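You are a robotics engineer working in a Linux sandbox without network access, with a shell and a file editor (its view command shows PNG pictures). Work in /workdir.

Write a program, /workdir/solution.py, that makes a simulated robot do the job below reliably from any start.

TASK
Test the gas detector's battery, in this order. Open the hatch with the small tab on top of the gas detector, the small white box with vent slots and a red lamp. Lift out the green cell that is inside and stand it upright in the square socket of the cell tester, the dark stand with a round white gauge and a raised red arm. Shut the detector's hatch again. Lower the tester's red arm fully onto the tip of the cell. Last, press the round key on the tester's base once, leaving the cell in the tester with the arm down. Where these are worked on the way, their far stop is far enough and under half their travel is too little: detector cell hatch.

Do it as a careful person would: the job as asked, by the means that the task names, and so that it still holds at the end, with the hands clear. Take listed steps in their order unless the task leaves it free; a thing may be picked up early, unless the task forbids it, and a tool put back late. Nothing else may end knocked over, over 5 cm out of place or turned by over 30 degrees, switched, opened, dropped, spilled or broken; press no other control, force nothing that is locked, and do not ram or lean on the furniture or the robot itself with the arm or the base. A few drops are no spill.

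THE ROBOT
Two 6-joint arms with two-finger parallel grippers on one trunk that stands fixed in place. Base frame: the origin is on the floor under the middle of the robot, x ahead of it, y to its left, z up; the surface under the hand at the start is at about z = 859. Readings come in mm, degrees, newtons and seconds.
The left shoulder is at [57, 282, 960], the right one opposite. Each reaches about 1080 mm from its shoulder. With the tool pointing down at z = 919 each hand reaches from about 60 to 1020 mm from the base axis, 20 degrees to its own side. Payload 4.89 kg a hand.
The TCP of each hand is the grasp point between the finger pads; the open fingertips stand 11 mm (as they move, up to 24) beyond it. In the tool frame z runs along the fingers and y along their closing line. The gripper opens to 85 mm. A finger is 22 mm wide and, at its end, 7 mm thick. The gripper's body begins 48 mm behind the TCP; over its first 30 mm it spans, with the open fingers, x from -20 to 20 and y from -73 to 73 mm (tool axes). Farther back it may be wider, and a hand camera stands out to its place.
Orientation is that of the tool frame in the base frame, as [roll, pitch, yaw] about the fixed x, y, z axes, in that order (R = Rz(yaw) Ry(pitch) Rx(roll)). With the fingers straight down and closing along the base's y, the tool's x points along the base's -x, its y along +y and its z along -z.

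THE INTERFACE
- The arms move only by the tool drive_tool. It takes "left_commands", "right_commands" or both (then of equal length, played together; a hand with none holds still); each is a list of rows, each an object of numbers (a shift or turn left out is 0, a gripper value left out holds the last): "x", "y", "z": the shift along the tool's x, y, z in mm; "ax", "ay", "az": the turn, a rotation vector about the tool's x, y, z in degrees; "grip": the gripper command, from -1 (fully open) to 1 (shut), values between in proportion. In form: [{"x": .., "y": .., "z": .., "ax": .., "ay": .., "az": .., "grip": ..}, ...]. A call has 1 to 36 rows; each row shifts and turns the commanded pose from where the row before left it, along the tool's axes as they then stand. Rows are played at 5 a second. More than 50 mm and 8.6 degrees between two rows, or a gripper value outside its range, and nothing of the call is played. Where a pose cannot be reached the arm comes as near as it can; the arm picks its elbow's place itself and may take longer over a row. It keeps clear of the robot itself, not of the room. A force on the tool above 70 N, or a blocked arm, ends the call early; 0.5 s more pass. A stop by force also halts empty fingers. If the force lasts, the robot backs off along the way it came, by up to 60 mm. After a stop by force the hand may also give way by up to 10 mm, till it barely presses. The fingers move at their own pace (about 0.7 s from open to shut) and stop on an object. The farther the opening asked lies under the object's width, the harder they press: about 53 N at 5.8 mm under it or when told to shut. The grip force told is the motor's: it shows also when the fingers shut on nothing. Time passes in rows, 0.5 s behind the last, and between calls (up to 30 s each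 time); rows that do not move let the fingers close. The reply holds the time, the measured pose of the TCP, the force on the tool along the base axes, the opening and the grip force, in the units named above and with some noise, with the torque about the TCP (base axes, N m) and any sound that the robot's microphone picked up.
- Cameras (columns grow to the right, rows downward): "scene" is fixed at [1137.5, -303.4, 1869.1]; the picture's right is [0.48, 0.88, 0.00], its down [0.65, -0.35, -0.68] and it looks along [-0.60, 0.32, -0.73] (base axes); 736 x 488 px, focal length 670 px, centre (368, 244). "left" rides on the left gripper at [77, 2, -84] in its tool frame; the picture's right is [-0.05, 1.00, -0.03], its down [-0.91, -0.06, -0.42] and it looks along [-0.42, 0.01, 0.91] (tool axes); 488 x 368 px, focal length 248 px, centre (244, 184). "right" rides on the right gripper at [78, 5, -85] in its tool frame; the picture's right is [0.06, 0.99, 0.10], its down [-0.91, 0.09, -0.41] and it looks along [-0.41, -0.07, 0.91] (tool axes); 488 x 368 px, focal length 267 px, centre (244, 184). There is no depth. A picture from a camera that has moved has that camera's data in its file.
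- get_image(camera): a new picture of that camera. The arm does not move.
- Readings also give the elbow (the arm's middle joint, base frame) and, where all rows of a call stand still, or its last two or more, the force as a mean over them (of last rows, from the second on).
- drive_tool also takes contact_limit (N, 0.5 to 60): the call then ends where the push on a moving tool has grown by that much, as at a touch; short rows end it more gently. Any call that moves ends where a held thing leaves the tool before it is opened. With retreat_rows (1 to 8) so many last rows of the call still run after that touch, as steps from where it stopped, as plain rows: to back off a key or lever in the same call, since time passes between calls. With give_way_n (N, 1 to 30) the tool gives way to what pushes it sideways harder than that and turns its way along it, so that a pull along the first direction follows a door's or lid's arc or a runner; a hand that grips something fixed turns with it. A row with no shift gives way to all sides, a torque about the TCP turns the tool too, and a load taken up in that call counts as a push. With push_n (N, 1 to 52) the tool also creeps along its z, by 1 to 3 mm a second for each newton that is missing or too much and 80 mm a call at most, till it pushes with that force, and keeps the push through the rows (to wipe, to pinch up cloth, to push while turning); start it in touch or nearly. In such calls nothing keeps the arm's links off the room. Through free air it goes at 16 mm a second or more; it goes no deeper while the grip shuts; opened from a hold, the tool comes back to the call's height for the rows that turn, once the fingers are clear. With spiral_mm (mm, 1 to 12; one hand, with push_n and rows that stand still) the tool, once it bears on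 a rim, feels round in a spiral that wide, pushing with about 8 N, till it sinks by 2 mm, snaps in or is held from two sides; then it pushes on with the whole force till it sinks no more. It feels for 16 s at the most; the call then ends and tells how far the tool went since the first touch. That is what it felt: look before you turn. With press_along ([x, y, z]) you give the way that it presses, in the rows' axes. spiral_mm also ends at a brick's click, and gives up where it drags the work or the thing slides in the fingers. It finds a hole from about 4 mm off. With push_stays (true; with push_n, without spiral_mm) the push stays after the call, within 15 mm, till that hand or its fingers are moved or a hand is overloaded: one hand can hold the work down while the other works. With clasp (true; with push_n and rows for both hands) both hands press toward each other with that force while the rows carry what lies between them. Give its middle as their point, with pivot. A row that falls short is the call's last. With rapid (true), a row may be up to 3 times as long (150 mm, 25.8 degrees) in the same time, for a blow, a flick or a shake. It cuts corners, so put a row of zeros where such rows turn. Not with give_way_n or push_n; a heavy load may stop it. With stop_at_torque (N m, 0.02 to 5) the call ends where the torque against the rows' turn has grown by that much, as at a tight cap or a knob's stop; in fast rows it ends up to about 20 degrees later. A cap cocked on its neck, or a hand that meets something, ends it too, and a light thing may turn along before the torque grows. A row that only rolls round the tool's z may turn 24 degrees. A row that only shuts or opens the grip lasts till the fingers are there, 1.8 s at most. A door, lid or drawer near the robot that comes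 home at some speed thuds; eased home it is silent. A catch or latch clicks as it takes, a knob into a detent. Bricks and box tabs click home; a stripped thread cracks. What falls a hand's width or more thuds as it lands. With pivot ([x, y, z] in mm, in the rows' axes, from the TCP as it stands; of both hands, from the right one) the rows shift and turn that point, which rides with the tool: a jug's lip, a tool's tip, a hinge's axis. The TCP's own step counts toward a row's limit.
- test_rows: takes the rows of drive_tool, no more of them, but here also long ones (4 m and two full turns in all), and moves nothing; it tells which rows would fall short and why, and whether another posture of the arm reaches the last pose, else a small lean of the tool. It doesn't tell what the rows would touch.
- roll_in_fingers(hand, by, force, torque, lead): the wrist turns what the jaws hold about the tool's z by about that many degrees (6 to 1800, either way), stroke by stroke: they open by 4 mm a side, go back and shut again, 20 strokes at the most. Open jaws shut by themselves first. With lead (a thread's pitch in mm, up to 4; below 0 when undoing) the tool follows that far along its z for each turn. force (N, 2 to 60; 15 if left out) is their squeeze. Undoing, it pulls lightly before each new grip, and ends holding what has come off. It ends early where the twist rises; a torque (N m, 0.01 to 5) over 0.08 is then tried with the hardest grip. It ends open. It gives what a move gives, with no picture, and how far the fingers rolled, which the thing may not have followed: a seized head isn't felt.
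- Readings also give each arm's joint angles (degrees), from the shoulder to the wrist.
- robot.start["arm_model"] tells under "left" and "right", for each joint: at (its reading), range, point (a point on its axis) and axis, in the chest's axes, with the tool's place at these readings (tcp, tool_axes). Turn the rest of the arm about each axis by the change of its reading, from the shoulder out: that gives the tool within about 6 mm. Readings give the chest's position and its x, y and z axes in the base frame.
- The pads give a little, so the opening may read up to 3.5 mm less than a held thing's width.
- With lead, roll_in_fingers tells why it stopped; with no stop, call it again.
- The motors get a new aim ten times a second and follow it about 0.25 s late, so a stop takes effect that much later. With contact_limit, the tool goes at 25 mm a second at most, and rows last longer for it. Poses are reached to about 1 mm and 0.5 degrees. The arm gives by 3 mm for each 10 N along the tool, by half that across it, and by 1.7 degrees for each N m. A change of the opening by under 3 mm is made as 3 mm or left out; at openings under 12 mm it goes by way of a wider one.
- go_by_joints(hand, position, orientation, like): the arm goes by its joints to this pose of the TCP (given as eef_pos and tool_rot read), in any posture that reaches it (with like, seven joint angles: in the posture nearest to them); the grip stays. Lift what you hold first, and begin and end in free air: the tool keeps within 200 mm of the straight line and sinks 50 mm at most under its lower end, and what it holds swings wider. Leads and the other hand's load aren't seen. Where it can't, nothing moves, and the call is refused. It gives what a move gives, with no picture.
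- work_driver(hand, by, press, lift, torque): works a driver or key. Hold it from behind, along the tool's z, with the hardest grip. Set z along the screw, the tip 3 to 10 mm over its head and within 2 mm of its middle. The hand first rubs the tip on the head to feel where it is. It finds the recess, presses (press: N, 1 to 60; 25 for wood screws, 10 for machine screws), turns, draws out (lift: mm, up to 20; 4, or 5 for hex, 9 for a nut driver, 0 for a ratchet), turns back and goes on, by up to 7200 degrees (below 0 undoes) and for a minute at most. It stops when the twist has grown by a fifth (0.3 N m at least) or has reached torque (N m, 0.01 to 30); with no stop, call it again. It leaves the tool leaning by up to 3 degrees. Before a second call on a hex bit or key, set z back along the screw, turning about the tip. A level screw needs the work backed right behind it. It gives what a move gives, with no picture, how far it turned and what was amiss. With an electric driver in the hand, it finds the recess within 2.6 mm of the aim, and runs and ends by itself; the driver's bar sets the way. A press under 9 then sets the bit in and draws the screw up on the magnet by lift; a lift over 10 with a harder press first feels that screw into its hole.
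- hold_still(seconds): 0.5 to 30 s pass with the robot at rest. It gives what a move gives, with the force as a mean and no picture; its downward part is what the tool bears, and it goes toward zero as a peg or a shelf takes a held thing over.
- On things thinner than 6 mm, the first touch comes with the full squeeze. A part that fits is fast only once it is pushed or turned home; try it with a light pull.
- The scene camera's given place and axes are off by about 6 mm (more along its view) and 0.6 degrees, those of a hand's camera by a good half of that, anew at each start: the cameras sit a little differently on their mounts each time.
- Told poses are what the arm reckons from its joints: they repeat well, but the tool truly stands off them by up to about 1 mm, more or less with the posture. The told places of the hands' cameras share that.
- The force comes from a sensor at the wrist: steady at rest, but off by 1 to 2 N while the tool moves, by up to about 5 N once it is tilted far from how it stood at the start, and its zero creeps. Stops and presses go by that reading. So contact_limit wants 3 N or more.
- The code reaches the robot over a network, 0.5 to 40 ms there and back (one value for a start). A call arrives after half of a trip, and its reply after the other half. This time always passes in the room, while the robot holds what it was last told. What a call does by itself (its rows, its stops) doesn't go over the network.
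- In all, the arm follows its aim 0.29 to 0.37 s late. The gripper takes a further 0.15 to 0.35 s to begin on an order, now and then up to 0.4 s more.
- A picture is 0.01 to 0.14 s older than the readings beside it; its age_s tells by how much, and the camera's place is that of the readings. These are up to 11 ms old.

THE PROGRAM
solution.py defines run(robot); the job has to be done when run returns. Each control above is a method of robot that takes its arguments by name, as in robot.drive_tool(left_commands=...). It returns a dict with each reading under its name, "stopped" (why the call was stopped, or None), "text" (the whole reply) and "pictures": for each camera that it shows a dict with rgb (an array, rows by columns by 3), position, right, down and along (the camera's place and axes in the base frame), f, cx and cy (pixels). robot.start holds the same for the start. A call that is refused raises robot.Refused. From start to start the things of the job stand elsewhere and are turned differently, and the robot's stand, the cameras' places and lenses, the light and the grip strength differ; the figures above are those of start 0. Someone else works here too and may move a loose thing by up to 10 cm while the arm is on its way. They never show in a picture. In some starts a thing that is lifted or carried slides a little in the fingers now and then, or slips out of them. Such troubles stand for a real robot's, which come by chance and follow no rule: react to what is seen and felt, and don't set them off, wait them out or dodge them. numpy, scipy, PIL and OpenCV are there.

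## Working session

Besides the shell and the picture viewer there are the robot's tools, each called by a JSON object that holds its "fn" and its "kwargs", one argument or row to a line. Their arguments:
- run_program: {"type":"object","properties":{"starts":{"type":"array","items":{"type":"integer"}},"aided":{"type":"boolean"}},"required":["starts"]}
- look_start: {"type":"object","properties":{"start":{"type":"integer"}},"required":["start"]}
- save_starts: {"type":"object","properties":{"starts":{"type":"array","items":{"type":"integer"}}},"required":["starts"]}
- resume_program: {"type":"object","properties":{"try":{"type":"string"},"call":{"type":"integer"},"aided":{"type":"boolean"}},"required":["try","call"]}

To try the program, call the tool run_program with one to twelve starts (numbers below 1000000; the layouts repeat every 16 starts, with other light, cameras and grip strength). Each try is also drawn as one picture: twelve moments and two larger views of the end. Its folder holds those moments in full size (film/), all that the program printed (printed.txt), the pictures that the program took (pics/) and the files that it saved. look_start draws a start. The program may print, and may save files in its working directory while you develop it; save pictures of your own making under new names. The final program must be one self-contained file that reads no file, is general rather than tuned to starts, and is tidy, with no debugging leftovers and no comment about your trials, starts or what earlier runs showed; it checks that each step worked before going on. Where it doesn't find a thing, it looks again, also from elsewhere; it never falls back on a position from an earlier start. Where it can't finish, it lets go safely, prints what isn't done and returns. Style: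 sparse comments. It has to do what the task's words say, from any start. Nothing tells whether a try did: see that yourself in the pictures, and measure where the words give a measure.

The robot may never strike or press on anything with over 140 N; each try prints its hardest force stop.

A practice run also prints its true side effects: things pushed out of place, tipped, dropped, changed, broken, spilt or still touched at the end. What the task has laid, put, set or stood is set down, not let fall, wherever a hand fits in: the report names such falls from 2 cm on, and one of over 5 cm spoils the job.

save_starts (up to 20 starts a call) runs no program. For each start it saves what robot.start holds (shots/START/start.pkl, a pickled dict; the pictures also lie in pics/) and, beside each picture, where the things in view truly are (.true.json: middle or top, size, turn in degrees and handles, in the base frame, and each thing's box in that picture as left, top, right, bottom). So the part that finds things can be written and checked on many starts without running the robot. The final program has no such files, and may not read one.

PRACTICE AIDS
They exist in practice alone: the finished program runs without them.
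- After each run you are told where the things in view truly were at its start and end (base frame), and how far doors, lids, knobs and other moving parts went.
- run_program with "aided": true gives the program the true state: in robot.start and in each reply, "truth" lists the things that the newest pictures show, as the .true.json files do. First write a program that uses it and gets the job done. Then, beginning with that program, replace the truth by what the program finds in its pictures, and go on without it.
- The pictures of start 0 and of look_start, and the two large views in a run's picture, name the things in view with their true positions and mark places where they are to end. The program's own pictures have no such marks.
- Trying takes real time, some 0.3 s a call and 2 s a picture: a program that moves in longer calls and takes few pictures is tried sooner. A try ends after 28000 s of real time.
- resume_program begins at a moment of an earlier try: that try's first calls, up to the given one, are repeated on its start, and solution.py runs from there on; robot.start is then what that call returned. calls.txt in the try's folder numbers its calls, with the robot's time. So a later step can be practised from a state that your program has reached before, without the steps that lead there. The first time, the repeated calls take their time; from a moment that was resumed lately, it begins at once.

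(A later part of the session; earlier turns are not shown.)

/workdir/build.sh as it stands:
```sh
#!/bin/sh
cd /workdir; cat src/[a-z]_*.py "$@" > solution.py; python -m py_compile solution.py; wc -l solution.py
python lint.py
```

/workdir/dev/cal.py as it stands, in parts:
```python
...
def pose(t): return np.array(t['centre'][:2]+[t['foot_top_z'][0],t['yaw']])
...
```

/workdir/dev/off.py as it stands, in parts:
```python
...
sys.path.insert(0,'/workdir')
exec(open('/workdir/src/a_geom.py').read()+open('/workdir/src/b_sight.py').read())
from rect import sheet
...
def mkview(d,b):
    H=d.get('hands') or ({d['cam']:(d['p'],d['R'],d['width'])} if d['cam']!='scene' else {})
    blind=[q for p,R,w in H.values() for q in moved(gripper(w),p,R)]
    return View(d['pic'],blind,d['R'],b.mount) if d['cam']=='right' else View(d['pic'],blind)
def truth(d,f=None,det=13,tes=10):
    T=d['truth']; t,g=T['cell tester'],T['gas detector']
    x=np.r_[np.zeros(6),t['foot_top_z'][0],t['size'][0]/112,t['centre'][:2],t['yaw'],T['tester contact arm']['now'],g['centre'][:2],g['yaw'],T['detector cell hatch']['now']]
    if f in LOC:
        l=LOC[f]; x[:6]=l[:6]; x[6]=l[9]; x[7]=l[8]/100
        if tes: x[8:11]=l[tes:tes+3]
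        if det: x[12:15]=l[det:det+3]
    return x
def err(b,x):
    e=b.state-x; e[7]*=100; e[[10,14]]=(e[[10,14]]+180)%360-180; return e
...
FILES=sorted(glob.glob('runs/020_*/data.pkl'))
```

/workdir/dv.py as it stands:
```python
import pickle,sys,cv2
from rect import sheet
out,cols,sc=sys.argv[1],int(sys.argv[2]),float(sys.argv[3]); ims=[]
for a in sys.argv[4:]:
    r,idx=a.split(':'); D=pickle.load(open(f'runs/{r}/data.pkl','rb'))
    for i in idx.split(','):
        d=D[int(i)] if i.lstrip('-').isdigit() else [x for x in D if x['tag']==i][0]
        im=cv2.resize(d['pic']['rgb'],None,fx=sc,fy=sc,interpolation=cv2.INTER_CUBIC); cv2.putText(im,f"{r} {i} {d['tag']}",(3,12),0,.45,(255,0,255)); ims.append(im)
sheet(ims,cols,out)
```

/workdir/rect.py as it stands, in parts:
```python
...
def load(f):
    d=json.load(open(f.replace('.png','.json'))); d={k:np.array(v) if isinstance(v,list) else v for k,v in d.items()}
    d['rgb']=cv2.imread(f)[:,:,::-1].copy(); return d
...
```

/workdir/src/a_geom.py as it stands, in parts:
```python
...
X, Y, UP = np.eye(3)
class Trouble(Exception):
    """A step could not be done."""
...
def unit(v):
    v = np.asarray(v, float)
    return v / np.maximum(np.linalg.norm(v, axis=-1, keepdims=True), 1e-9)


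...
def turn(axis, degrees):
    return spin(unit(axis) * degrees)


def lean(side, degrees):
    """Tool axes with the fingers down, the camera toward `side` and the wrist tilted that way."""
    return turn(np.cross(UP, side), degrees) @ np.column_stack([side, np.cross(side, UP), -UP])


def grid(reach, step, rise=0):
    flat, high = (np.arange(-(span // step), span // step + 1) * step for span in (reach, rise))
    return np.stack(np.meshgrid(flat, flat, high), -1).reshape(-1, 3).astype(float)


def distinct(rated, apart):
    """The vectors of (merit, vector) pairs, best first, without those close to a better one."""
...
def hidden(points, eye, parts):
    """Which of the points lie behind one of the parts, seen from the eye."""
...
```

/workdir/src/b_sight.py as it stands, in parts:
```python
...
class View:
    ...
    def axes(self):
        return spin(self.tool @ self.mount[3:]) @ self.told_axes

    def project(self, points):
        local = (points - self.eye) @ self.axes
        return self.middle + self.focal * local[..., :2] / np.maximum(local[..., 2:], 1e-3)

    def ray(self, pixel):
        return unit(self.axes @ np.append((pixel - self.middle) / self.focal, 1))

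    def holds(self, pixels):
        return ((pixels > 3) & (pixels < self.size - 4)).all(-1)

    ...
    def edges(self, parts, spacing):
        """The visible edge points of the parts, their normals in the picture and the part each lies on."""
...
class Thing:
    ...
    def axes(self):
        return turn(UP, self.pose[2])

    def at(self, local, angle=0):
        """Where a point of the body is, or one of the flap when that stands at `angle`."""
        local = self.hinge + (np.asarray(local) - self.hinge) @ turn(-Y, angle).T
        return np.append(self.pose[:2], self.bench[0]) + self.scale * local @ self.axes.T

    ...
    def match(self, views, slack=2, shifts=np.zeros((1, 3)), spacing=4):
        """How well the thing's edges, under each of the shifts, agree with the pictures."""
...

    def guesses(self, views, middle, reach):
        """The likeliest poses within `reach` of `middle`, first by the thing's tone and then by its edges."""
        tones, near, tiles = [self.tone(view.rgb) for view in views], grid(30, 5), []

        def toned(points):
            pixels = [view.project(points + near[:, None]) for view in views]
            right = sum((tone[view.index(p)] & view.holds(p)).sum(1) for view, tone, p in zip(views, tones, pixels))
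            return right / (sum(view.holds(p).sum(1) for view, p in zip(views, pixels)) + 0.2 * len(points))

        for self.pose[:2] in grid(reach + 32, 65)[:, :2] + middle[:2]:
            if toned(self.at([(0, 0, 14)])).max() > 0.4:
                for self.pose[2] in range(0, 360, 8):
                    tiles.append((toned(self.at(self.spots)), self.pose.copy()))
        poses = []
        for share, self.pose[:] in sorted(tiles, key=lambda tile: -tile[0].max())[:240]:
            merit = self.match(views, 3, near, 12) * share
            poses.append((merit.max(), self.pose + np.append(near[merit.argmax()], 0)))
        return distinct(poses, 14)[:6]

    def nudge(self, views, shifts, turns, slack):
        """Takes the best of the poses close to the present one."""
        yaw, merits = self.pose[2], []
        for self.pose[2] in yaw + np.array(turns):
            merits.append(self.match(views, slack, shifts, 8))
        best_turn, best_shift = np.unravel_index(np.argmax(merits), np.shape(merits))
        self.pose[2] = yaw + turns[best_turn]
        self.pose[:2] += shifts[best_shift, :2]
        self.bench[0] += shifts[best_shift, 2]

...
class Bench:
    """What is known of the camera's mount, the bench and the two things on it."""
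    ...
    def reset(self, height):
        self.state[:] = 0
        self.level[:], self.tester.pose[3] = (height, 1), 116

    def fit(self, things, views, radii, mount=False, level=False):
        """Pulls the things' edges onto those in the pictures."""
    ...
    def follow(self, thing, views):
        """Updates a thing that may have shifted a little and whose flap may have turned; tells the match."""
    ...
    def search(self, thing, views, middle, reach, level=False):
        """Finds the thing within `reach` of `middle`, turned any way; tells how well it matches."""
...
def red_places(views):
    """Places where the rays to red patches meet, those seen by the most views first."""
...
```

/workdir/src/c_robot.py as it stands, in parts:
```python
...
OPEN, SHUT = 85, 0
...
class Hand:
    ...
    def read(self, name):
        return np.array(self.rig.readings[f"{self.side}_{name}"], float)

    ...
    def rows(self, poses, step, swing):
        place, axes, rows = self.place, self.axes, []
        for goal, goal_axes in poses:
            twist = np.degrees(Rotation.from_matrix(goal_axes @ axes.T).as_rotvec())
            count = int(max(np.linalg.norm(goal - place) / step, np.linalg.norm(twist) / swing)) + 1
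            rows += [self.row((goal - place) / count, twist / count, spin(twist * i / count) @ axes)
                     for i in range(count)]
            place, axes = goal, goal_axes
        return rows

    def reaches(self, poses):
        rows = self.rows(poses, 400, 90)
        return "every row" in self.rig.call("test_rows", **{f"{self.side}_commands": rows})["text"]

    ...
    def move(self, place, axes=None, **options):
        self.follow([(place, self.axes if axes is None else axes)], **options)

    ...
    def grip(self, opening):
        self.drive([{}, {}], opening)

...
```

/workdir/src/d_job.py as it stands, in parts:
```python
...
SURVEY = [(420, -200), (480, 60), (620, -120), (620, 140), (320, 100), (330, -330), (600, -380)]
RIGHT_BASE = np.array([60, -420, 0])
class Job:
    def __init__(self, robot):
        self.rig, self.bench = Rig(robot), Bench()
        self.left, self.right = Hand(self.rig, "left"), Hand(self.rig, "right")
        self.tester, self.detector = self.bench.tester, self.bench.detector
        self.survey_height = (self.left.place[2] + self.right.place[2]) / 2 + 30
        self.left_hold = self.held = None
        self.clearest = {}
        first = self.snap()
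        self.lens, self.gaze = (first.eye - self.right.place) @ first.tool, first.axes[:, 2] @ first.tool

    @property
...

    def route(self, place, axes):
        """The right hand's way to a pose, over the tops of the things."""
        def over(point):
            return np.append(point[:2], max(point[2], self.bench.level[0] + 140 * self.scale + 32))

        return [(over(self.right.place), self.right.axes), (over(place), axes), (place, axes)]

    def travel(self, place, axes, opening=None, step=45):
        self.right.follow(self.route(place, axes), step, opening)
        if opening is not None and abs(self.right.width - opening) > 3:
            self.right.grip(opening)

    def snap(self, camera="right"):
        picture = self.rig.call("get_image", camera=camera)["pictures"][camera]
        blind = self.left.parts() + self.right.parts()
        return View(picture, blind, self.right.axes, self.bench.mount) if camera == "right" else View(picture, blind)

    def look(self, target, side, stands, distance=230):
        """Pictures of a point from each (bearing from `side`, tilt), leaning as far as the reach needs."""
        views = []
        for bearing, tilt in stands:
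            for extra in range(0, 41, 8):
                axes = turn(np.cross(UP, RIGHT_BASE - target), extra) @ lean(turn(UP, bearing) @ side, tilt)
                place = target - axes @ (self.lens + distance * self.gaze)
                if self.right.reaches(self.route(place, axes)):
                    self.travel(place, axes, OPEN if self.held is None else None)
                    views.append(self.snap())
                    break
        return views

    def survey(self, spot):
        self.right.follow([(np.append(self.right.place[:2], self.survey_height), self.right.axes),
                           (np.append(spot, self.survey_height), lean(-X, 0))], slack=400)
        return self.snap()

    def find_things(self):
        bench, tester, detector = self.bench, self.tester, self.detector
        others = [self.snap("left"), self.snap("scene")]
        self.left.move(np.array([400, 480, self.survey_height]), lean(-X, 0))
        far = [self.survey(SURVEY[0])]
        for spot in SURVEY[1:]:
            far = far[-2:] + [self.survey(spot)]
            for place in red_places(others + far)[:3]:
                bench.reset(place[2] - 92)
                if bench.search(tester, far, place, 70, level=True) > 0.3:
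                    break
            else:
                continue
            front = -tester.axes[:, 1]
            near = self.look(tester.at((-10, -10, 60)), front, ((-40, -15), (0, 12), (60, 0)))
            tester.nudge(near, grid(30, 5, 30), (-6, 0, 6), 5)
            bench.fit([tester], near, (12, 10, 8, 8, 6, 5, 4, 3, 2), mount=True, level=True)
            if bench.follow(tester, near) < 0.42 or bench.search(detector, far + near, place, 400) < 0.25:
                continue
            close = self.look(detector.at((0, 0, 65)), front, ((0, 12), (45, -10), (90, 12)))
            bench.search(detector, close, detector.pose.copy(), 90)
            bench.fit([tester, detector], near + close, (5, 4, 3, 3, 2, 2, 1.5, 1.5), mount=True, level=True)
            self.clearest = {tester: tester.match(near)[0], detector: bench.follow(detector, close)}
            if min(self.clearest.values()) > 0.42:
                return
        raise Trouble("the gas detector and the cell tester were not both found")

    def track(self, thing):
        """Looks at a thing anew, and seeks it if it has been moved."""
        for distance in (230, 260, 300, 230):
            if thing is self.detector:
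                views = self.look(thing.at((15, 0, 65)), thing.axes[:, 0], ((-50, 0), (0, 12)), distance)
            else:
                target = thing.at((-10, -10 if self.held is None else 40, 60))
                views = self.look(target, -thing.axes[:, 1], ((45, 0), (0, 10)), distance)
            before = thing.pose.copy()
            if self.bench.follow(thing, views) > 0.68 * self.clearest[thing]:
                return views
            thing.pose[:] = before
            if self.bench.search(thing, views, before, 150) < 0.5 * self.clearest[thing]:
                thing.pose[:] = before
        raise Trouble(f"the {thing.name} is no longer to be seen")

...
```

{"fn": "run_program", "kwargs": {
  "starts": [128,135],
  "aided": true
}}

```text
start 128: the program ran to its end; ended at 227 s after 173 calls; force stops 0; side effects: none; picture: runs/022_start128/film.png
truly, at the start (base frame, mm): detector cell hatch middle [482.0, 86.0, 938.0], turned to -0.0 degrees (shut 0.0, open 130.0); tester bay top [588.0, -61.0, 874.0], turned -54.0 degrees; tester contact arm middle [562.0, -25.0, 953.0], turned to 116.3 degrees (shut 0.0, open 120.0); cell test key middle [620.0, -103.0, 877.0], slid to -0.0 (shut 0.0, open 3.0); detector test key middle [436.0, 130.0, 951.0], slid to -0.0 (shut 0.0, open 3.0); gas detector middle [453.0, 114.0, 903.0], turned -44.0 degrees; cleaned stamp middle [568.0, 147.0, 895.0], turned -51.0 degrees; cell tester middle [622.0, -61.0, 909.0], turned -54.0 degrees; ink pad middle [577.0, 282.0, 865.0], turned -44.0 degrees; changeover card middle [662.0, 80.0, 859.0], turned -43.0 degrees
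truly, at the end (base frame, mm): detector cell hatch middle [485.0, 83.0, 938.0], turned to -0.0 degrees (shut 0.0, open 130.0); rechargeable cell middle [590.0, -60.0, 900.0], turned 36.0 degrees; tester bay top [588.0, -61.0, 874.0], turned -54.0 degrees; tester contact arm middle [585.0, -55.0, 929.0], turned to -0.0 degrees (shut 0.0, open 120.0); cell test key middle [619.0, -103.0, 877.0], slid to -0.0 (shut 0.0, open 3.0); detector test key middle [439.0, 128.0, 951.0], slid to -0.0 (shut 0.0, open 3.0); gas detector middle [456.0, 112.0, 903.0], turned -45.0 degrees; cell tester middle [622.0, -61.0, 909.0], turned -54.0 degrees; cleaned stamp middle [568.0, 147.0, 895.0], turned -51.0 degrees; ink pad middle [577.0, 282.0, 865.0], turned -44.0 degrees; changeover card middle [662.0, 80.0, 859.0], turned -43.0 degrees; door key card middle [931.0, -249.0, 859.0], turned -49.0 degrees
truly, parts that move: detector cell hatch turns from 0 (shut) to 130 (open) degrees: -0 at the start, -0 to 130 on the way, -0 at the end; tester contact arm turns from 0 (shut) to 120 (open) degrees: 116.3 at the start, -0 to 116.3 on the way, -0 at the end; cell test key slides from 0 (shut) to 3 (open) mm: -0 at the start, -0 to 3.2 on the way, -0 at the end; detector test key slides from 0 (shut) to 3 (open) mm: -0 at the start, -0 to -0 on the way, -0 at the end
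The cell has been tested.

start 135: the program ran to its end; ended at 84 s after 44 calls; force stops 0; side effects: none; picture: runs/022_start135/film.png
truly, at the start (base frame, mm): detector cell hatch middle [779.0, 101.0, 1051.0], turned to -0.0 degrees (shut 0.0, open 130.0); tester bay top [756.0, -61.0, 988.0], turned -100.0 degrees; tester contact arm middle [764.0, -17.0, 1065.0], turned to 120.0 degrees (shut 0.0, open 120.0); cell test key middle [747.0, -113.0, 992.0], slid to -0.0 (shut 0.0, open 3.0); cell tester middle [779.0, -85.0, 1023.0], turned -100.0 degrees; detector test key middle [786.0, 164.0, 1065.0], slid to -0.0 (shut 0.0, open 3.0)
truly, at the end (base frame, mm): detector cell hatch middle [779.0, 101.0, 1051.0], turned to -0.0 degrees (shut 0.0, open 130.0); tester bay top [756.0, -61.0, 988.0], turned -100.0 degrees; tester contact arm middle [764.0, -17.0, 1065.0], turned to 120.0 degrees (shut 0.0, open 120.0); cell test key middle [747.0, -113.0, 992.0], slid to -0.0 (shut 0.0, open 3.0); cell tester middle [779.0, -85.0, 1023.0], turned -100.0 degrees; changeover card middle [904.0, -35.0, 974.0], turned -91.0 degrees; detector test key middle [786.0, 164.0, 1065.0], slid to -0.0 (shut 0.0, open 3.0); cleaned stamp middle [890.0, 75.0, 1009.0], turned -99.0 degrees; gas detector middle [783.0, 141.0, 1017.0], turned -97.0 degrees; ink pad middle [994.0, 157.0, 979.0], turned -92.0 degrees; shampoo drawer middle [802.0, -13.0, 802.0], slid to 0.0 (shut 0.0, open 399.0)
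truly, parts that move: detector cell hatch turns from 0 (shut) to 130 (open) degrees: -0 at the start, -0 to -0 on the way, -0 at the end; tester contact arm turns from 0 (shut) to 120 (open) degrees: 120 at the start, 120 to 120 on the way, 120 at the end; cell test key slides from 0 (shut) to 3 (open) mm: -0 at the start, -0 to -0 on the way, -0 at the end; detector test key slides from 0 (shut) to 3 (open) mm: -0 at the start, -0 to -0 on the way, -0 at the end; shampoo drawer slides from 0 (shut) to 399 (open) mm: 0 at the start, 0 to 0 on the way, 0 at the end
Stopped, as the right hand fell short of its goal (out of reach). Not done: finding the things, opening the hatch, standing the cell in the tester, shutting the hatch, lowering the red arm, pressing the key.
```

```bash
cd /workdir && cut -c1-230 runs/022_start135/log.txt; python dv.py pics/a.png 5 0.8 022_start135:3,4,5,6,7,8,9,10,11,12
```

```text
   pic 0 
   pic 1 find_things
   pic 2 find_things
1.9 find_things  L p[399.3, 480.1, 1282.1] F[0.5, -0.5, 0.5] w85.2 g0.1 |  
3.3 find_things/survey  R p[419.6, -199.9, 1282.7] F[-0.3, -0.1, 0.1] w85.2 g0.0 |  
   pic 3 find_things/survey
5.4 find_things/survey  R p[479.2, 60.5, 1282.0] F[0.1, -0.2, -0.4] w85.2 g0.0 |  
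   pic 4 find_things/survey
   search cell tester -> 0.56 state [  0.    0.    0.    0.    0.    0.  969.1 105.1 785.4 -87.9 260.2 116.3   0.    0.    0.    0. ] (2.7s)
   test: right hand would fall short: row 2, 3 (row 2: joint 3 at its end (1 is at the shoulder); short by 52.0 mm and 7.0 degrees; no clear posture reaches the last pos
10.8 find_things/look/travel  R p[776.6, -99.4, 1152.8] F[-0.4, 0.7, -0.5] w85.2 g0.1 |  
   pic 5 find_things/look
13.0 find_things/look/travel  R p[740.6, -68.7, 1151.1] F[-0.2, -0.2, 0.5] w85.2 g0.1 |  
   pic 6 find_things/look
15.6 find_things/look/travel  R p[768.3, -84.2, 1155.5] F[-0.4, -0.1, 0.1] w85.2 g0.1 |  
   pic 7 find_things/look
   follow cell tester -> 0.63 state [  1.2   0.4   0.1  -0.3   0.3   0.  973.4 102.7 778.8 -85.4 260.3 120.5   0.    0.    0.    0. ] (1.4s)
   search gas detector -> 0.18 state [   1.2    0.4    0.1   -0.3    0.3    0.   973.4  102.7  778.8  -85.4  260.3  120.5  534.5 -263.7  264.2    0.6] (10.3s)
29.1 find_things/survey  R p[767.8, -84.6, 1186.6] F[-0.1, -0.3, 0.2] w85.2 g0.0 |  
   OUT OF REACH
   pic 8 find_things/survey
   search cell tester -> 0.56 state [  0.    0.    0.    0.    0.    0.  974.6 102.4 781.7 -85.1 260.8 120.7   0.    0.    0.    0. ] (3.3s)
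   test: right hand would fall short: row 2, 3, 4 (row 2: joint 3 at its end (1 is at the shoulder); short by 14.0 mm and 41.0 degrees; no clear posture reaches the last
36.1 find_things/look/travel  R p[771.8, -96.3, 1158.0] F[0.3, 0.4, -0.2] w85.2 g0.0 |  
   pic 9 find_things/look
38.3 find_things/look/travel  R p[736.7, -67.5, 1154.0] F[0.2, -0.5, 0.6] w85.2 g0.0 |  
   pic 10 find_things/look
41.0 find_things/look/travel  R p[766.0, -82.1, 1159.3] F[-0.3, 0.3, -0.2] w85.2 g0.6 |  
   pic 11 find_things/look
   follow cell tester -> 0.63 state [  1.    0.3   0.5  -0.3   0.3   0.  973.6 102.6 778.8 -85.5 260.3 120.5   0.    0.    0.    0. ] (1.4s)
   search gas detector -> 0.2 state [  1.    0.3   0.5  -0.3   0.3   0.  973.6 102.6 778.8 -85.5 260.3 120.5 473.1 -89.6  88.8   7.9] (12.0s)
55.9 find_things/survey  R p[765.6, -82.1, 1184.4] F[-0.1, 0.4, -0.2] w85.2 g0.0 |  
   OUT OF REACH
   pic 12 find_things/survey
   search cell tester -> 0.6 state [  0.    0.    0.    0.    0.    0.  976.5 102.  781.1 -84.7 260.5 120.7   0.    0.    0.    0. ] (3.6s)
   test: right hand would fall short: row 2, 3, 4 (row 2: joint 3 at its end (1 is at the shoulder); short by 15.0 mm and 45.0 degrees; no clear posture reaches the last
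63.2 find_things/look/travel  R p[770.5, -96.2, 1159.2] F[0.0, 0.7, -0.2] w85.2 g0.1 |  
   pic 13 find_things/look
65.4 find_things/look/travel  R p[736.6, -66.0, 1156.2] F[-0.3, -0.2, 0.7] w85.2 g0.1 |  
   pic 14 find_things/look
68.1 find_things/look/travel  R p[765.1, -82.2, 1159.9] F[-0.1, 0.1, -0.1] w85.2 g0.1 |  
   pic 15 find_things/look
   follow cell tester -> 0.63 state [  1.1   0.    0.7  -0.3   0.3   0.  973.9 102.4 778.5 -85.6 260.3 120.5   0.    0.    0.    0. ] (1.5s)
   search gas detector -> 0.19 state [   1.1    0.     0.7   -0.3    0.3    0.   973.9  102.4  778.5  -85.6  260.3  120.5  542.7 -118.3  270.8   -1.2] (12.3s)
83.4 find_things/survey  R p[764.3, -82.3, 1191.0] F[-0.4, 0.2, -0.2] w85.2 g0.1 |  
   OUT OF REACH
84.2 withdraw  R p[762.5, -83.0, 1192.7] F[-0.2, 0.4, -0.3] w85.2 g0.1 |  
   OUT OF REACH
```

View /workdir/pics/a.png

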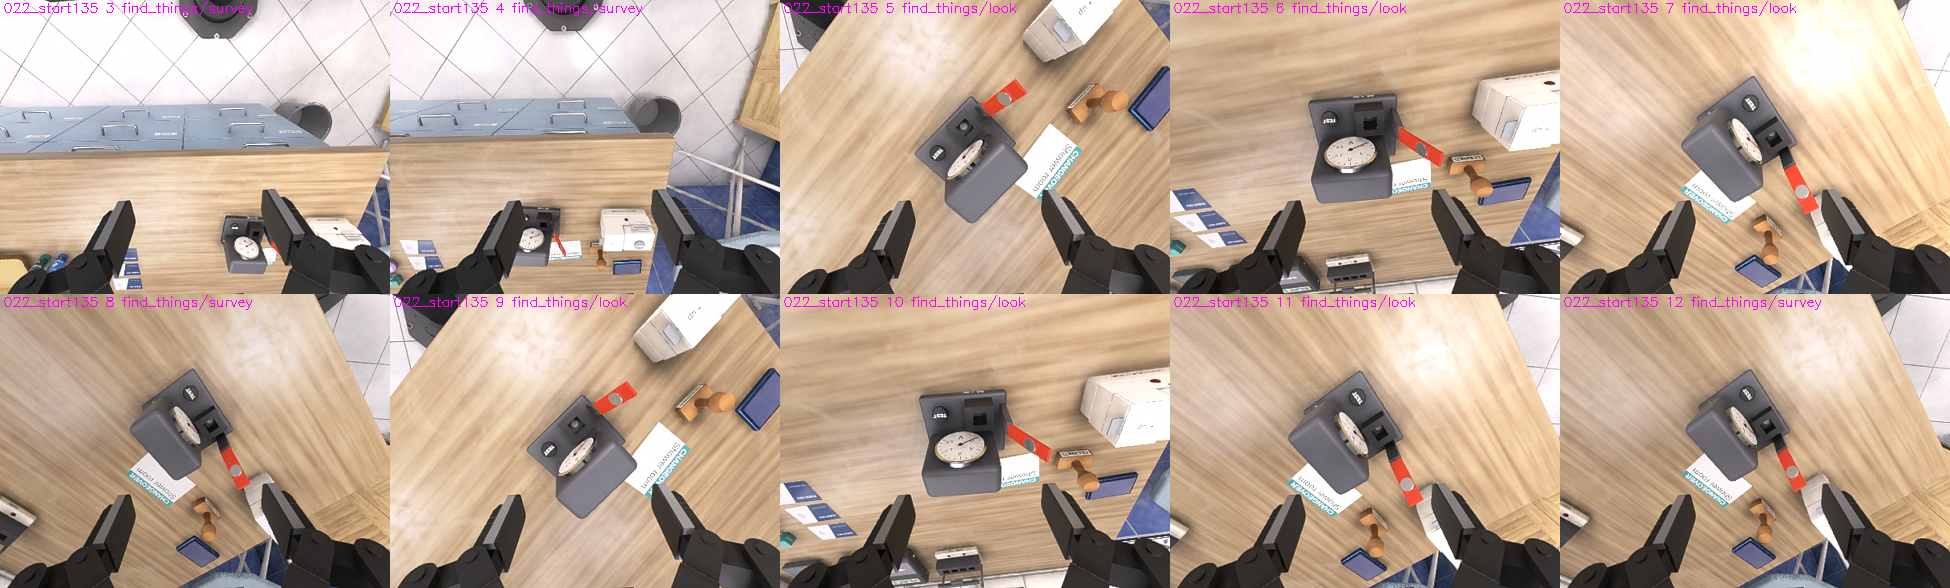

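```bash
cd /workdir && cat > ed.py <<'E'
class F:
    def __init__(s,n): s.n='/workdir/src/'+n; s.t=open(s.n).read()
    def rep(s,a,b,n=1):
        assert s.t.count(a)==n,(s.t.count(a),a); s.t=s.t.replace(a,b); s.save(); return s
    def span(s,a,b,new):
        i=s.t.index(a); j=s.t.index(b,i+1) if b else len(s.t); s.t=s.t[:i]+new+s.t[j:]; s.save(); return s
    def save(s): open(s.n,'w').write(s.t)
E
python - <<'E'
from ed import F
f=F('b_sight.py')
f.span('    def guesses(','    def nudge(','''    def guesses(self, views, middle, reach):
        """The likeliest poses within `reach` of `middle`: first by tone against the surroundings, then by edges."""
        masks, near, tiles = [(self.tone(view.rgb), view.unblocked()) for view in views], grid(30, 5), []
        ring = [turn(UP, a) @ (85, 0, 40) for a in range(0, 360, 30)]

        def toned(spots):
            right, seen = 0, 0.2 * len(spots)
            for view, (tone, unblocked) in zip(views, masks):
                pixels = view.project(self.at(spots) + near[:, None])
                index = view.index(pixels)
                shown = view.holds(pixels) & unblocked[index]
                right, seen = right + (shown & tone[index]).sum(1), seen + shown.sum(1)
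            return right / seen

        for self.pose[:2] in grid(reach + 32, 65)[:, :2] + middle[:2]:
            alone = 1 - toned(ring) ** 2
            if (toned([self.spots.mean(0) * (1, 1, 0.4)]) * alone).max() > 0.3:
                for self.pose[2] in range(0, 360, 8):
                    tiles.append((toned(self.spots) * alone, self.pose.copy()))
        poses = []
        for share, self.pose[:] in sorted(tiles, key=lambda tile: -tile[0].max())[:240]:
            merit = self.match(views, 3, near, 12) * share
            poses.append((merit.max(), self.pose + np.append(near[merit.argmax()], 0)))
        return distinct(poses, 14)[:6]

''')
f.rep('''    def ray(self, pixel):
        return unit(self.axes @ np.append((pixel - self.middle) / self.focal, 1))
''','''    def ray(self, pixels):
        return unit(np.insert((pixels - self.middle) / self.focal, 2, 1, -1) @ self.axes.T)

    def unblocked(self):
        pixels = np.stack(np.meshgrid(*(np.arange(1.5, count, 4) for count in self.size)), -1)
        free = ~hidden(self.eye + 2000 * self.ray(pixels.reshape(-1, 2)), self.eye, self.blind)
        return cv2.resize(free.reshape(pixels.shape[:2]).astype(np.uint8), self.rgb.shape[1::-1]) > 0
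''')
f=F('d_job.py')
f.span('    def route(','    def snap(','''    def route(self, place, axes):
        """The right hand's way to a pose over the tops of the things, or None if it is out of reach."""
        def over(point, inward):
            rise = max(self.bench.level[0] + 140 * self.scale + 32 - point[2], 0)
            return point + rise * UP + inward * rise * unit((RIGHT_BASE - point) * (1, 1, 0))

        for inward in (0, 0.7):
            poses = [(over(self.right.place, inward), self.right.axes), (over(place, inward), axes), (place, axes)]
            if self.right.reaches(poses):
                return poses
        return None

    def travel(self, place, axes, opening=None, poses=None):
        poses = poses or self.route(place, axes)
        if not poses:
            raise Trouble("the place is out of the right hand's reach")
        self.right.follow(poses, opening=opening)
        if opening is not None and abs(self.right.width - opening) > 3:
            self.right.grip(opening)

''')
f.rep('''                if self.right.reaches(self.route(place, axes)):
                    self.travel(place, axes, OPEN if self.held is None else None)
''','''                poses = self.route(place, axes)
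                if poses:
                    self.travel(place, axes, OPEN if self.held is None else None, poses)
''')
f.span('    def survey(','    def track(','''    def survey(self, spot):
        self.right.move(np.append(spot, self.survey_height), lean(-X, 0), slack=np.inf)
        self.far = self.far[-2:] + [self.snap()]

    def find_tester(self):
        bench, tester = self.bench, self.tester
        others = [self.snap("left"), self.snap("scene")]
        self.left.move(np.array([400, 480, self.survey_height]), lean(-X, 0), slack=100)
        self.survey(SURVEY[0])
        for spot in SURVEY[1:]:
            self.survey(spot)
            for place in red_places(others + self.far)[:3]:
                bench.reset(place[2] - 92)
                if bench.search(tester, self.far, place, 70, level=True) > 0.32:
                    near = self.look(tester.at((-10, -10, 60)), -tester.axes[:, 1], ((-40, -15), (0, 12), (60, 0)))
                    tester.nudge(near, grid(30, 5, 30), (-6, 0, 6), 5)
                    bench.fit([tester], near, (12, 10, 8, 8, 6, 5, 4, 3, 2), mount=True, level=True)
                    self.clearest[tester] = bench.follow(tester, near)
                    if self.clearest[tester] > 0.42:
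                        return near
        raise Trouble("the cell tester was not found")

    def find_things(self):
        bench, tester, detector = self.bench, self.tester, self.detector
        near = self.find_tester()
        for spot in SURVEY[2:]:
            detector.pose[3] = 0
            if bench.search(detector, self.far + near, tester.pose, 400) > 0.25:
                close = self.look(detector.at((0, 0, 65)), -tester.axes[:, 1], ((0, 12), (45, -10), (90, 12)))
                bench.search(detector, close, detector.pose.copy(), 90)
                self.clearest[detector] = bench.follow(detector, close)
                if self.clearest[detector] > 0.4:
                    bench.fit([tester, detector], near + close, (5, 4, 3, 3, 2, 2, 1.5, 1.5), mount=True, level=True)
                    return
            self.survey(spot)
        raise Trouble("the gas detector was not found")

''')
f.rep("        first = self.snap()\n","        first = self.snap()\n        self.far = [first]\n")
f=F('c_robot.py')
f.rep('''            count = int(max(np.linalg.norm(goal - place) / step, np.linalg.norm(twist) / swing)) + 1
''','''            count = int(max(np.linalg.norm(goal - place) / step, np.linalg.norm(twist) / swing) + 0.999)
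''').rep("        return rows\n","        return rows or [{}]\n")
E
cat > dev/t2.py <<'E'
exec(open('/workdir/dev/off.py').read())
from multiprocessing import Pool
cv2.setNumThreads(1)
def one(f):
    D=pickle.load(open(f,'rb')); b=Bench(); x=truth(D[8],f); b.state[:]=x; b.state[6]+=2; t=time.time()
    V=[mkview(D[i],b) for i in ((1,3,4,5) if '020' in f else (0,3,4,5,6,7))]
    m=b.search(b.detector,V,b.tester.pose.copy(),400); out=f[5:-9]+' D %s %s %.1fs'%(np.array([r[0] for r in b.results])*100,err(b,x)[12:],time.time()-t)
    return out
with Pool(2) as p:
    for o in p.imap(one,FILES+sorted(glob.glob('runs/022*/data.pkl'))): print(o,flush=True)
E
OMP_NUM_THREADS=1 python dev/t2.py; ./build.sh dev/wrap.py; grep -v "pic\|look/travel" runs/022_start128/log.txt | cut -c1-200 | sed 's/state.*(/(/; s/stopped in row.*as was asked.*/TOUCH/' | awk 'NR>6' | head -150
```

```text
020_start101 D [47.  40.5 25.5 36.4 30.  27.7] [ 0.3 -2.6  0.3 -1.1] 9.2s
020_start102 D [47.7 43.7 42.4 44.7 33.1 27.7] [ 0.7 -2.5 -1.1 -2. ] 9.8s
020_start103 D [26.2 55.2 28.5 50.9 21.3 18.7] [ 0.4 -1.5 -0.1 -1.7] 8.8s
020_start104 D [53.  49.9 30.9 35.6 22.8 26.3] [-0.7 -1.6  0.4 -3.1] 9.0s
020_start106 D [51.5 46.6 36.3 28.2 32.5 38.7] [ 0.2 -0.8 -0.  -2.4] 9.7s
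020_start107 D [48.  45.7 30.1 29.1 34.8 31.9] [-0.4 -2.5  0.1 -2.7] 9.9s
020_start109 D [30.3 32.  29.1 22.8 36.7 15.7] [ 348.1 -381.   -79.    -4.1] 9.2s
020_start110 D [55.3 50.3 12.3 27.5  7.7 23.5] [-0.1 -1.   0.1 -2.3] 9.5s
020_start111 D [52.6 49.1 39.7 34.1 32.5 39.8] [-0.1 -2.  -0.7 -2. ] 8.5s
020_start96 D [57.8 48.9 48.9 35.3 42.8 32.8] [ 0.5 -2.2  0.8 -1.7] 8.3s
020_start97 D [44.9 39.2  8.9 23.5 18.3 23.2] [-0.2 -1.7 -0.2 -1.3] 8.2s
020_start98 D [51.9 47.9 26.7 37.6 25.3 33.7] [-0.7 -1.5  0.2 -2.6] 8.3s
022_start128 D [46.3 37.7 29.4 18.9 21.2 10.4] [-1.5 -6.2 -1.1  0.5] 12.8s
022_start135 D [48.9 45.2 28.  24.6 34.7 30.2] [ 0.4 -5.1  1.  -3.9] 13.7s
982 solution.py
unused globals {'gap', 'sys', 'CELL_LENGTH'}
unused methods [] unread attrs {'results', 'merits'}
long []
   search gas detector -> 0.6 (3.7s)
   follow gas detector -> 0.6 (0.9s)
40.1 open_hatch/unlatch/unlatch/travel  R p[539.9, 26.9, 1023.9] F[0.4, 0.2, -0.7] w85.3 g0.1 |  
42.6 open_hatch/unlatch/unlatch  L p[447.6, 118.7, 1028.4] F[-0.7, 0.5, 0.0] w85.3 g0.0 |  
44.3 open_hatch/unlatch/unlatch  L p[449.7, 119.0, 978.7] F[-0.2, -0.1, 0.4] w70.6 g0.0 |  
47.3 open_hatch/unlatch/unlatch/steady {'contact_limit': 5} L p[449.6, 119.0, 918.7] F[-0.7, 0.1, 0.2] w70.6 g0.3 |  
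49.3 open_hatch/unlatch/unlatch/steady  L p[449.6, 119.1, 918.8] F[-0.8, -0.1, 0.0] w53.6 g29.2 |  
51.0 open_hatch/unlatch/unlatch  R p[515.4, 53.1, 979.5] F[0.1, -0.4, -0.7] w36.4 g0.0 |  
52.7 open_hatch/unlatch/unlatch {'contact_limit': 5} R p[507.5, 59.4, 953.7] F[0.7, 0.6, -0.9] w36.0 g0.1 |  
54.3 open_hatch/unlatch/unlatch/pull_tab  R p[507.7, 59.5, 953.9] F[0.8, 1.2, 0.1] w20.9 g29.6 |  
55.1 open_hatch/unlatch/unlatch/pull_tab  L p[449.2, 118.6, 919.4] F[-1.3, -0.3, 1.3] w53.6 g29.1 ; R p[507.9, 59.8, 954.9] F[0.3, 0.3, -3.5] w20.9 g30.1 |  
55.9 open_hatch/unlatch/unlatch/pull_tab  L p[449.4, 118.6, 919.1] F[-1.8, 1.7, 4.4] w53.6 g29.1 ; R p[508.1, 59.2, 957.8] F[0.5, -2.0, -3.3] w20.9 g30.1 |  
56.7 open_hatch/unlatch/unlatch/pull_tab  L p[449.6, 118.6, 919.1] F[-2.5, 1.1, 7.1] w53.6 g29.2 ; R p[508.2, 59.5, 959.2] F[1.5, -0.3, -4.4] w20.9 g29.6 |  
57.5 open_hatch/unlatch/unlatch/pull_tab  L p[449.6, 118.6, 919.1] F[-2.3, 1.0, 7.2] w53.6 g29.3 ; R p[508.3, 59.4, 960.9] F[1.5, 0.0, -4.4] w20.9 g30.4 |  
58.3 open_hatch/unlatch/unlatch/pull_tab  L p[449.8, 118.4, 919.1] F[-2.3, 0.6, 6.9] w53.6 g29.4 ; R p[508.0, 59.5, 963.3] F[1.0, -0.5, -4.2] w20.9 g29.5 |  
59.1 open_hatch/unlatch/unlatch/pull_tab  L p[449.8, 118.4, 919.1] F[-2.2, 0.7, 7.5] w53.6 g29.5 ; R p[508.1, 59.5, 964.8] F[0.8, 0.0, -4.3] w20.9 g30.0 |  
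59.9 open_hatch/unlatch/unlatch/pull_tab  L p[449.6, 118.4, 919.1] F[-0.1, -0.7, 5.2] w53.6 g29.6 ; R p[508.0, 59.8, 965.1] F[0.9, 1.5, -3.9] w20.9 g30.0 |  
60.8 open_hatch/unlatch/unlatch/pull_tab  L p[449.4, 118.2, 919.1] F[-1.1, -0.6, -0.1] w53.6 g29.5 ; R p[507.9, 59.5, 964.8] F[1.1, 0.0, 0.2] w20.9 g29.1 |  
62.2 open_hatch/unlatch/unlatch  R p[508.0, 59.3, 964.5] F[0.2, -0.2, -1.8] w35.6 g0.2 |  
63.4 open_hatch/unlatch/unlatch  R p[540.2, 27.9, 1024.1] F[-0.2, 0.1, -1.2] w35.6 g0.1 |  
65.0 open_hatch/unlatch/unlatch/let_go  L p[449.3, 118.4, 919.1] F[-1.0, 0.1, -0.3] w85.3 g0.0 |  
66.8 open_hatch/unlatch/unlatch/let_go  L p[324.4, 242.9, 1048.0] F[-0.7, -0.1, -0.5] w85.3 g0.1 |  
68.8 open_hatch/hold_rear  L p[389.5, 178.2, 951.6] F[-2.3, 0.2, -0.9] w74.5 g0.1 |  
72.0 open_hatch/hold_rear/steady {'contact_limit': 5} L p[422.0, 145.5, 905.3] F[-2.5, 0.3, -1.1] w74.5 g0.0 |  
74.4 open_hatch/hold_rear/steady  L p[421.9, 145.6, 905.4] F[-2.2, 0.4, -1.1] w52.9 g30.0 |  
   follow gas detector -> 0.58 (0.9s)
82.0 open_hatch/swing/travel  R p[518.7, 47.9, 1014.2] F[-0.3, -0.3, -1.2] w36.0 g0.2 |  
82.8 open_hatch/swing  R p[521.8, 44.2, 985.6] F[0.0, 0.0, -0.9] w36.0 g0.0 |  
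84.3 open_hatch/swing {'contact_limit': 5} R p[511.0, 56.3, 971.0] F[0.5, -0.5, -1.8] w36.0 g0.1 |  
85.7 open_hatch/swing  R p[510.9, 56.1, 971.0] F[0.5, -0.4, -1.4] w20.9 g29.7 |  
88.5 open_hatch/swing  R p[496.0, 70.9, 1007.4] F[0.5, -0.9, -4.9] w21.2 g29.7 |  
89.9 open_hatch/swing  R p[496.0, 70.9, 1007.4] F[0.2, -0.1, -2.3] w36.0 g0.0 |  
90.7 open_hatch/swing  R p[501.5, 64.9, 1025.2] F[0.1, 0.0, -2.7] w36.0 g0.0 |  
   follow gas detector -> 0.53 (0.9s)
98.6 open_hatch/swing/travel  R p[500.7, 66.9, 1053.7] F[0.2, 0.2, -2.5] w36.0 g0.1 |  
99.5 open_hatch/swing  R p[492.0, 74.5, 1031.3] F[1.0, -0.2, -1.5] w36.0 g0.0 |  
100.9 open_hatch/swing {'contact_limit': 5} R p[486.1, 81.4, 1013.0] F[0.7, -0.2, -1.6] w36.0 g0.0 |  
102.3 open_hatch/swing  R p[486.0, 81.2, 1013.2] F[0.1, -0.6, -0.8] w20.9 g29.5 |  
105.1 open_hatch/swing  R p[449.2, 118.3, 1009.0] F[1.8, -4.6, 0.3] w21.2 g29.5 |  
107.3 open_hatch/swing  R p[449.1, 117.8, 1009.3] F[1.1, -0.3, -1.6] w36.0 g0.1 |  
108.2 open_hatch/swing  R p[448.5, 119.5, 1028.2] F[0.6, 1.0, -3.0] w36.4 g0.1 |  
   follow gas detector -> 0.54 (0.9s)
116.1 move_cell/take_cell/travel  R p[507.6, 59.6, 1025.4] F[0.0, 0.3, -1.1] w25.9 g0.1 |  
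117.1 move_cell/take_cell  R p[493.5, 73.7, 974.7] F[1.2, -0.4, -0.8] w25.9 g0.0 |  
118.9 move_cell/take_cell {'contact_limit': 5} R p[485.6, 81.9, 947.2] F[0.3, -0.4, -1.8] w25.9 g0.1 |  
120.5 move_cell/take_cell  R p[485.4, 81.7, 946.8] F[0.5, 0.4, -1.4] w14.8 g29.6 |  
122.3 move_cell/take_cell  R p[485.5, 81.8, 981.0] F[0.0, 0.6, -2.1] w14.8 g29.8 |  
123.8 move_cell/take_cell  R p[506.6, 60.7, 1036.9] F[-0.2, 0.1, -2.5] w14.8 g30.5 |  
127.4 move_cell/insert_cell/travel  R p[580.1, -67.6, 1018.5] F[1.3, 0.2, -0.1] w14.8 g29.8 |  
128.5 move_cell/insert_cell  R p[580.7, -67.6, 970.2] F[1.2, -0.5, 0.2] w14.8 g29.9 |  
131.1 move_cell/insert_cell {'contact_limit': 4} R p[581.8, -66.7, 930.1] F[1.5, 0.0, 0.5] w14.8 g29.5 |  TOUCH
132.5 move_cell/insert_cell  R p[581.9, -66.7, 930.1] F[1.1, -0.2, 0.1] w25.6 g0.0 |  
133.7 move_cell/insert_cell  R p[580.5, -66.3, 1039.6] F[1.3, 0.3, -0.9] w25.6 g0.0 |  
   follow cell tester -> 0.57 (0.9s)
   area  -> 60.65 (0.0s)
   area  -> 99.74 (0.0s)
   follow gas detector -> 0.55 (0.8s)
148.2 shut_hatch/swing/travel  R p[470.3, 96.8, 1044.6] F[0.9, 0.5, -2.3] w36.0 g0.0 |  
149.0 shut_hatch/swing  R p[449.1, 118.2, 1029.5] F[1.1, 0.5, -2.4] w36.0 g0.0 |  
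150.4 shut_hatch/swing {'contact_limit': 5} R p[448.9, 118.1, 1011.3] F[1.0, 0.6, -2.6] w36.0 g0.1 |  
151.8 shut_hatch/swing  R p[448.9, 118.1, 1011.2] F[0.3, 0.0, -1.9] w20.9 g30.2 |  
154.6 shut_hatch/swing  R p[489.0, 78.5, 1013.4] F[-0.1, -0.9, 2.8] w20.9 g29.4 |  
156.4 shut_hatch/swing  R p[489.1, 78.3, 1013.5] F[-0.6, 0.4, -1.4] w36.0 g0.0 |  
157.2 shut_hatch/swing  R p[494.8, 72.3, 1029.5] F[0.0, 1.2, -2.2] w36.0 g0.0 |  
   follow gas detector -> 0.54 (0.8s)
165.1 shut_hatch/swing/travel  R p[510.0, 57.3, 1046.7] F[0.0, 0.4, -2.0] w36.0 g0.0 |  
165.9 shut_hatch/swing  R p[502.1, 63.8, 1023.8] F[0.6, -0.2, -1.4] w36.0 g0.0 |  
167.3 shut_hatch/swing {'contact_limit': 5} R p[497.2, 70.8, 1005.4] F[0.5, 0.9, -1.6] w36.0 g0.0 |  
168.7 shut_hatch/swing  R p[496.9, 70.4, 1005.5] F[-0.1, 0.2, -1.2] w20.9 g30.4 |  
171.5 shut_hatch/swing  R p[510.3, 56.7, 966.9] F[-0.4, 0.7, 1.0] w21.2 g30.0 |  
173.1 shut_hatch/swing  R p[510.2, 56.8, 967.0] F[0.6, 0.9, -0.6] w36.4 g0.1 |  
173.9 shut_hatch/swing  R p[521.0, 46.6, 980.0] F[0.3, 0.4, -2.3] w36.4 g0.0 |  
   follow gas detector -> 0.56 (0.8s)
181.8 shut_hatch/press_hatch/travel  R p[497.9, 69.2, 1023.5] F[0.3, 0.3, -0.1] w0.0 g24.0 |  
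182.6 shut_hatch/press_hatch  R p[497.9, 69.3, 981.7] F[0.5, 0.4, -1.9] w0.0 g24.1 |  
183.9 shut_hatch/press_hatch {'contact_limit': 4} R p[497.8, 69.1, 973.2] F[0.5, 0.0, -1.0] w0.0 g24.3 | click TOUCH
184.7 shut_hatch/press_hatch  R p[498.0, 69.3, 971.2] F[1.1, -0.2, 0.2] w0.0 g19.7 |  
185.5 shut_hatch/press_hatch  R p[497.8, 69.4, 971.0] F[1.5, -0.3, 3.2] w0.0 g19.6 |  
186.3 shut_hatch/press_hatch  R p[498.0, 69.5, 970.8] F[0.0, -0.5, 7.6] w0.0 g19.8 |  
187.5 shut_hatch/press_hatch  R p[497.1, 69.6, 1026.6] F[0.0, -0.2, -1.1] w0.0 g24.7 |  
   follow gas detector -> 0.56 (0.8s)
194.8 shut_hatch/let_go  L p[422.0, 145.4, 905.6] F[-2.2, -0.2, -1.2] w85.3 g0.1 |  
196.0 shut_hatch/let_go  L p[379.4, 187.6, 959.8] F[-2.0, -0.3, -0.8] w85.3 g0.1 |  
   OUT OF REACH
200.4 lower_arm/sweep_arm/travel  R p[538.0, -3.0, 1036.9] F[1.1, 0.1, 0.4] w0.0 g21.9 |  
203.2 lower_arm/sweep_arm {'contact_limit': 5} R p[538.1, -2.9, 986.8] F[1.4, -0.1, 0.5] w0.0 g22.2 |  
207.6 lower_arm/sweep_arm  R p[589.7, -74.2, 960.7] F[0.8, 0.3, -0.3] w0.0 g21.9 |  
208.4 lower_arm/sweep_arm  R p[589.9, -73.9, 959.4] F[0.8, 0.3, 1.0] w0.0 g21.4 |  
209.2 lower_arm/sweep_arm  R p[589.9, -73.9, 957.9] F[1.4, -0.2, 2.3] w0.0 g19.9 |  
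210.0 lower_arm/sweep_arm  R p[590.0, -74.1, 956.3] F[0.8, -1.2, 3.8] w0.0 g19.6 | click 
210.8 lower_arm/sweep_arm  R p[590.0, -74.1, 956.2] F[0.0, -1.0, 6.9] w0.0 g20.0 |  
212.0 lower_arm/sweep_arm  R p[590.1, -73.6, 1022.8] F[1.0, 0.0, -1.0] w0.0 g21.6 |  
   follow cell tester -> 0.58 (1.0s)
219.7 press_key/travel  R p[619.0, -107.6, 995.1] F[1.6, 0.7, -0.5] w0.0 g23.4 |  
220.8 press_key  R p[619.1, -107.8, 914.3] F[1.5, 0.4, -0.6] w0.0 g23.5 |  
221.7 press_key  R p[618.9, -108.6, 906.7] F[0.8, 1.1, -0.1] w0.0 g23.3 |  
222.5 press_key  R p[619.0, -108.7, 905.5] F[1.7, 0.6, 1.0] w0.0 g20.2 |  
223.3 press_key  R p[618.8, -108.7, 904.4] F[1.8, 0.9, 2.6] w0.0 g20.4 | click 
224.1 press_key  R p[619.1, -108.8, 903.2] F[0.7, 0.9, 3.8] w0.0 g20.2 |  
224.9 press_key  R p[619.1, -108.8, 902.9] F[0.7, 0.8, 5.3] w0.0 g19.8 |  
225.7 press_key  R p[619.1, -108.8, 902.8] F[0.2, 1.0, 8.2] w0.0 g19.9 |  
226.9 press_key  R p[619.4, -109.4, 1018.8] F[1.6, 0.3, -2.1] w0.0 g23.2 |  
```

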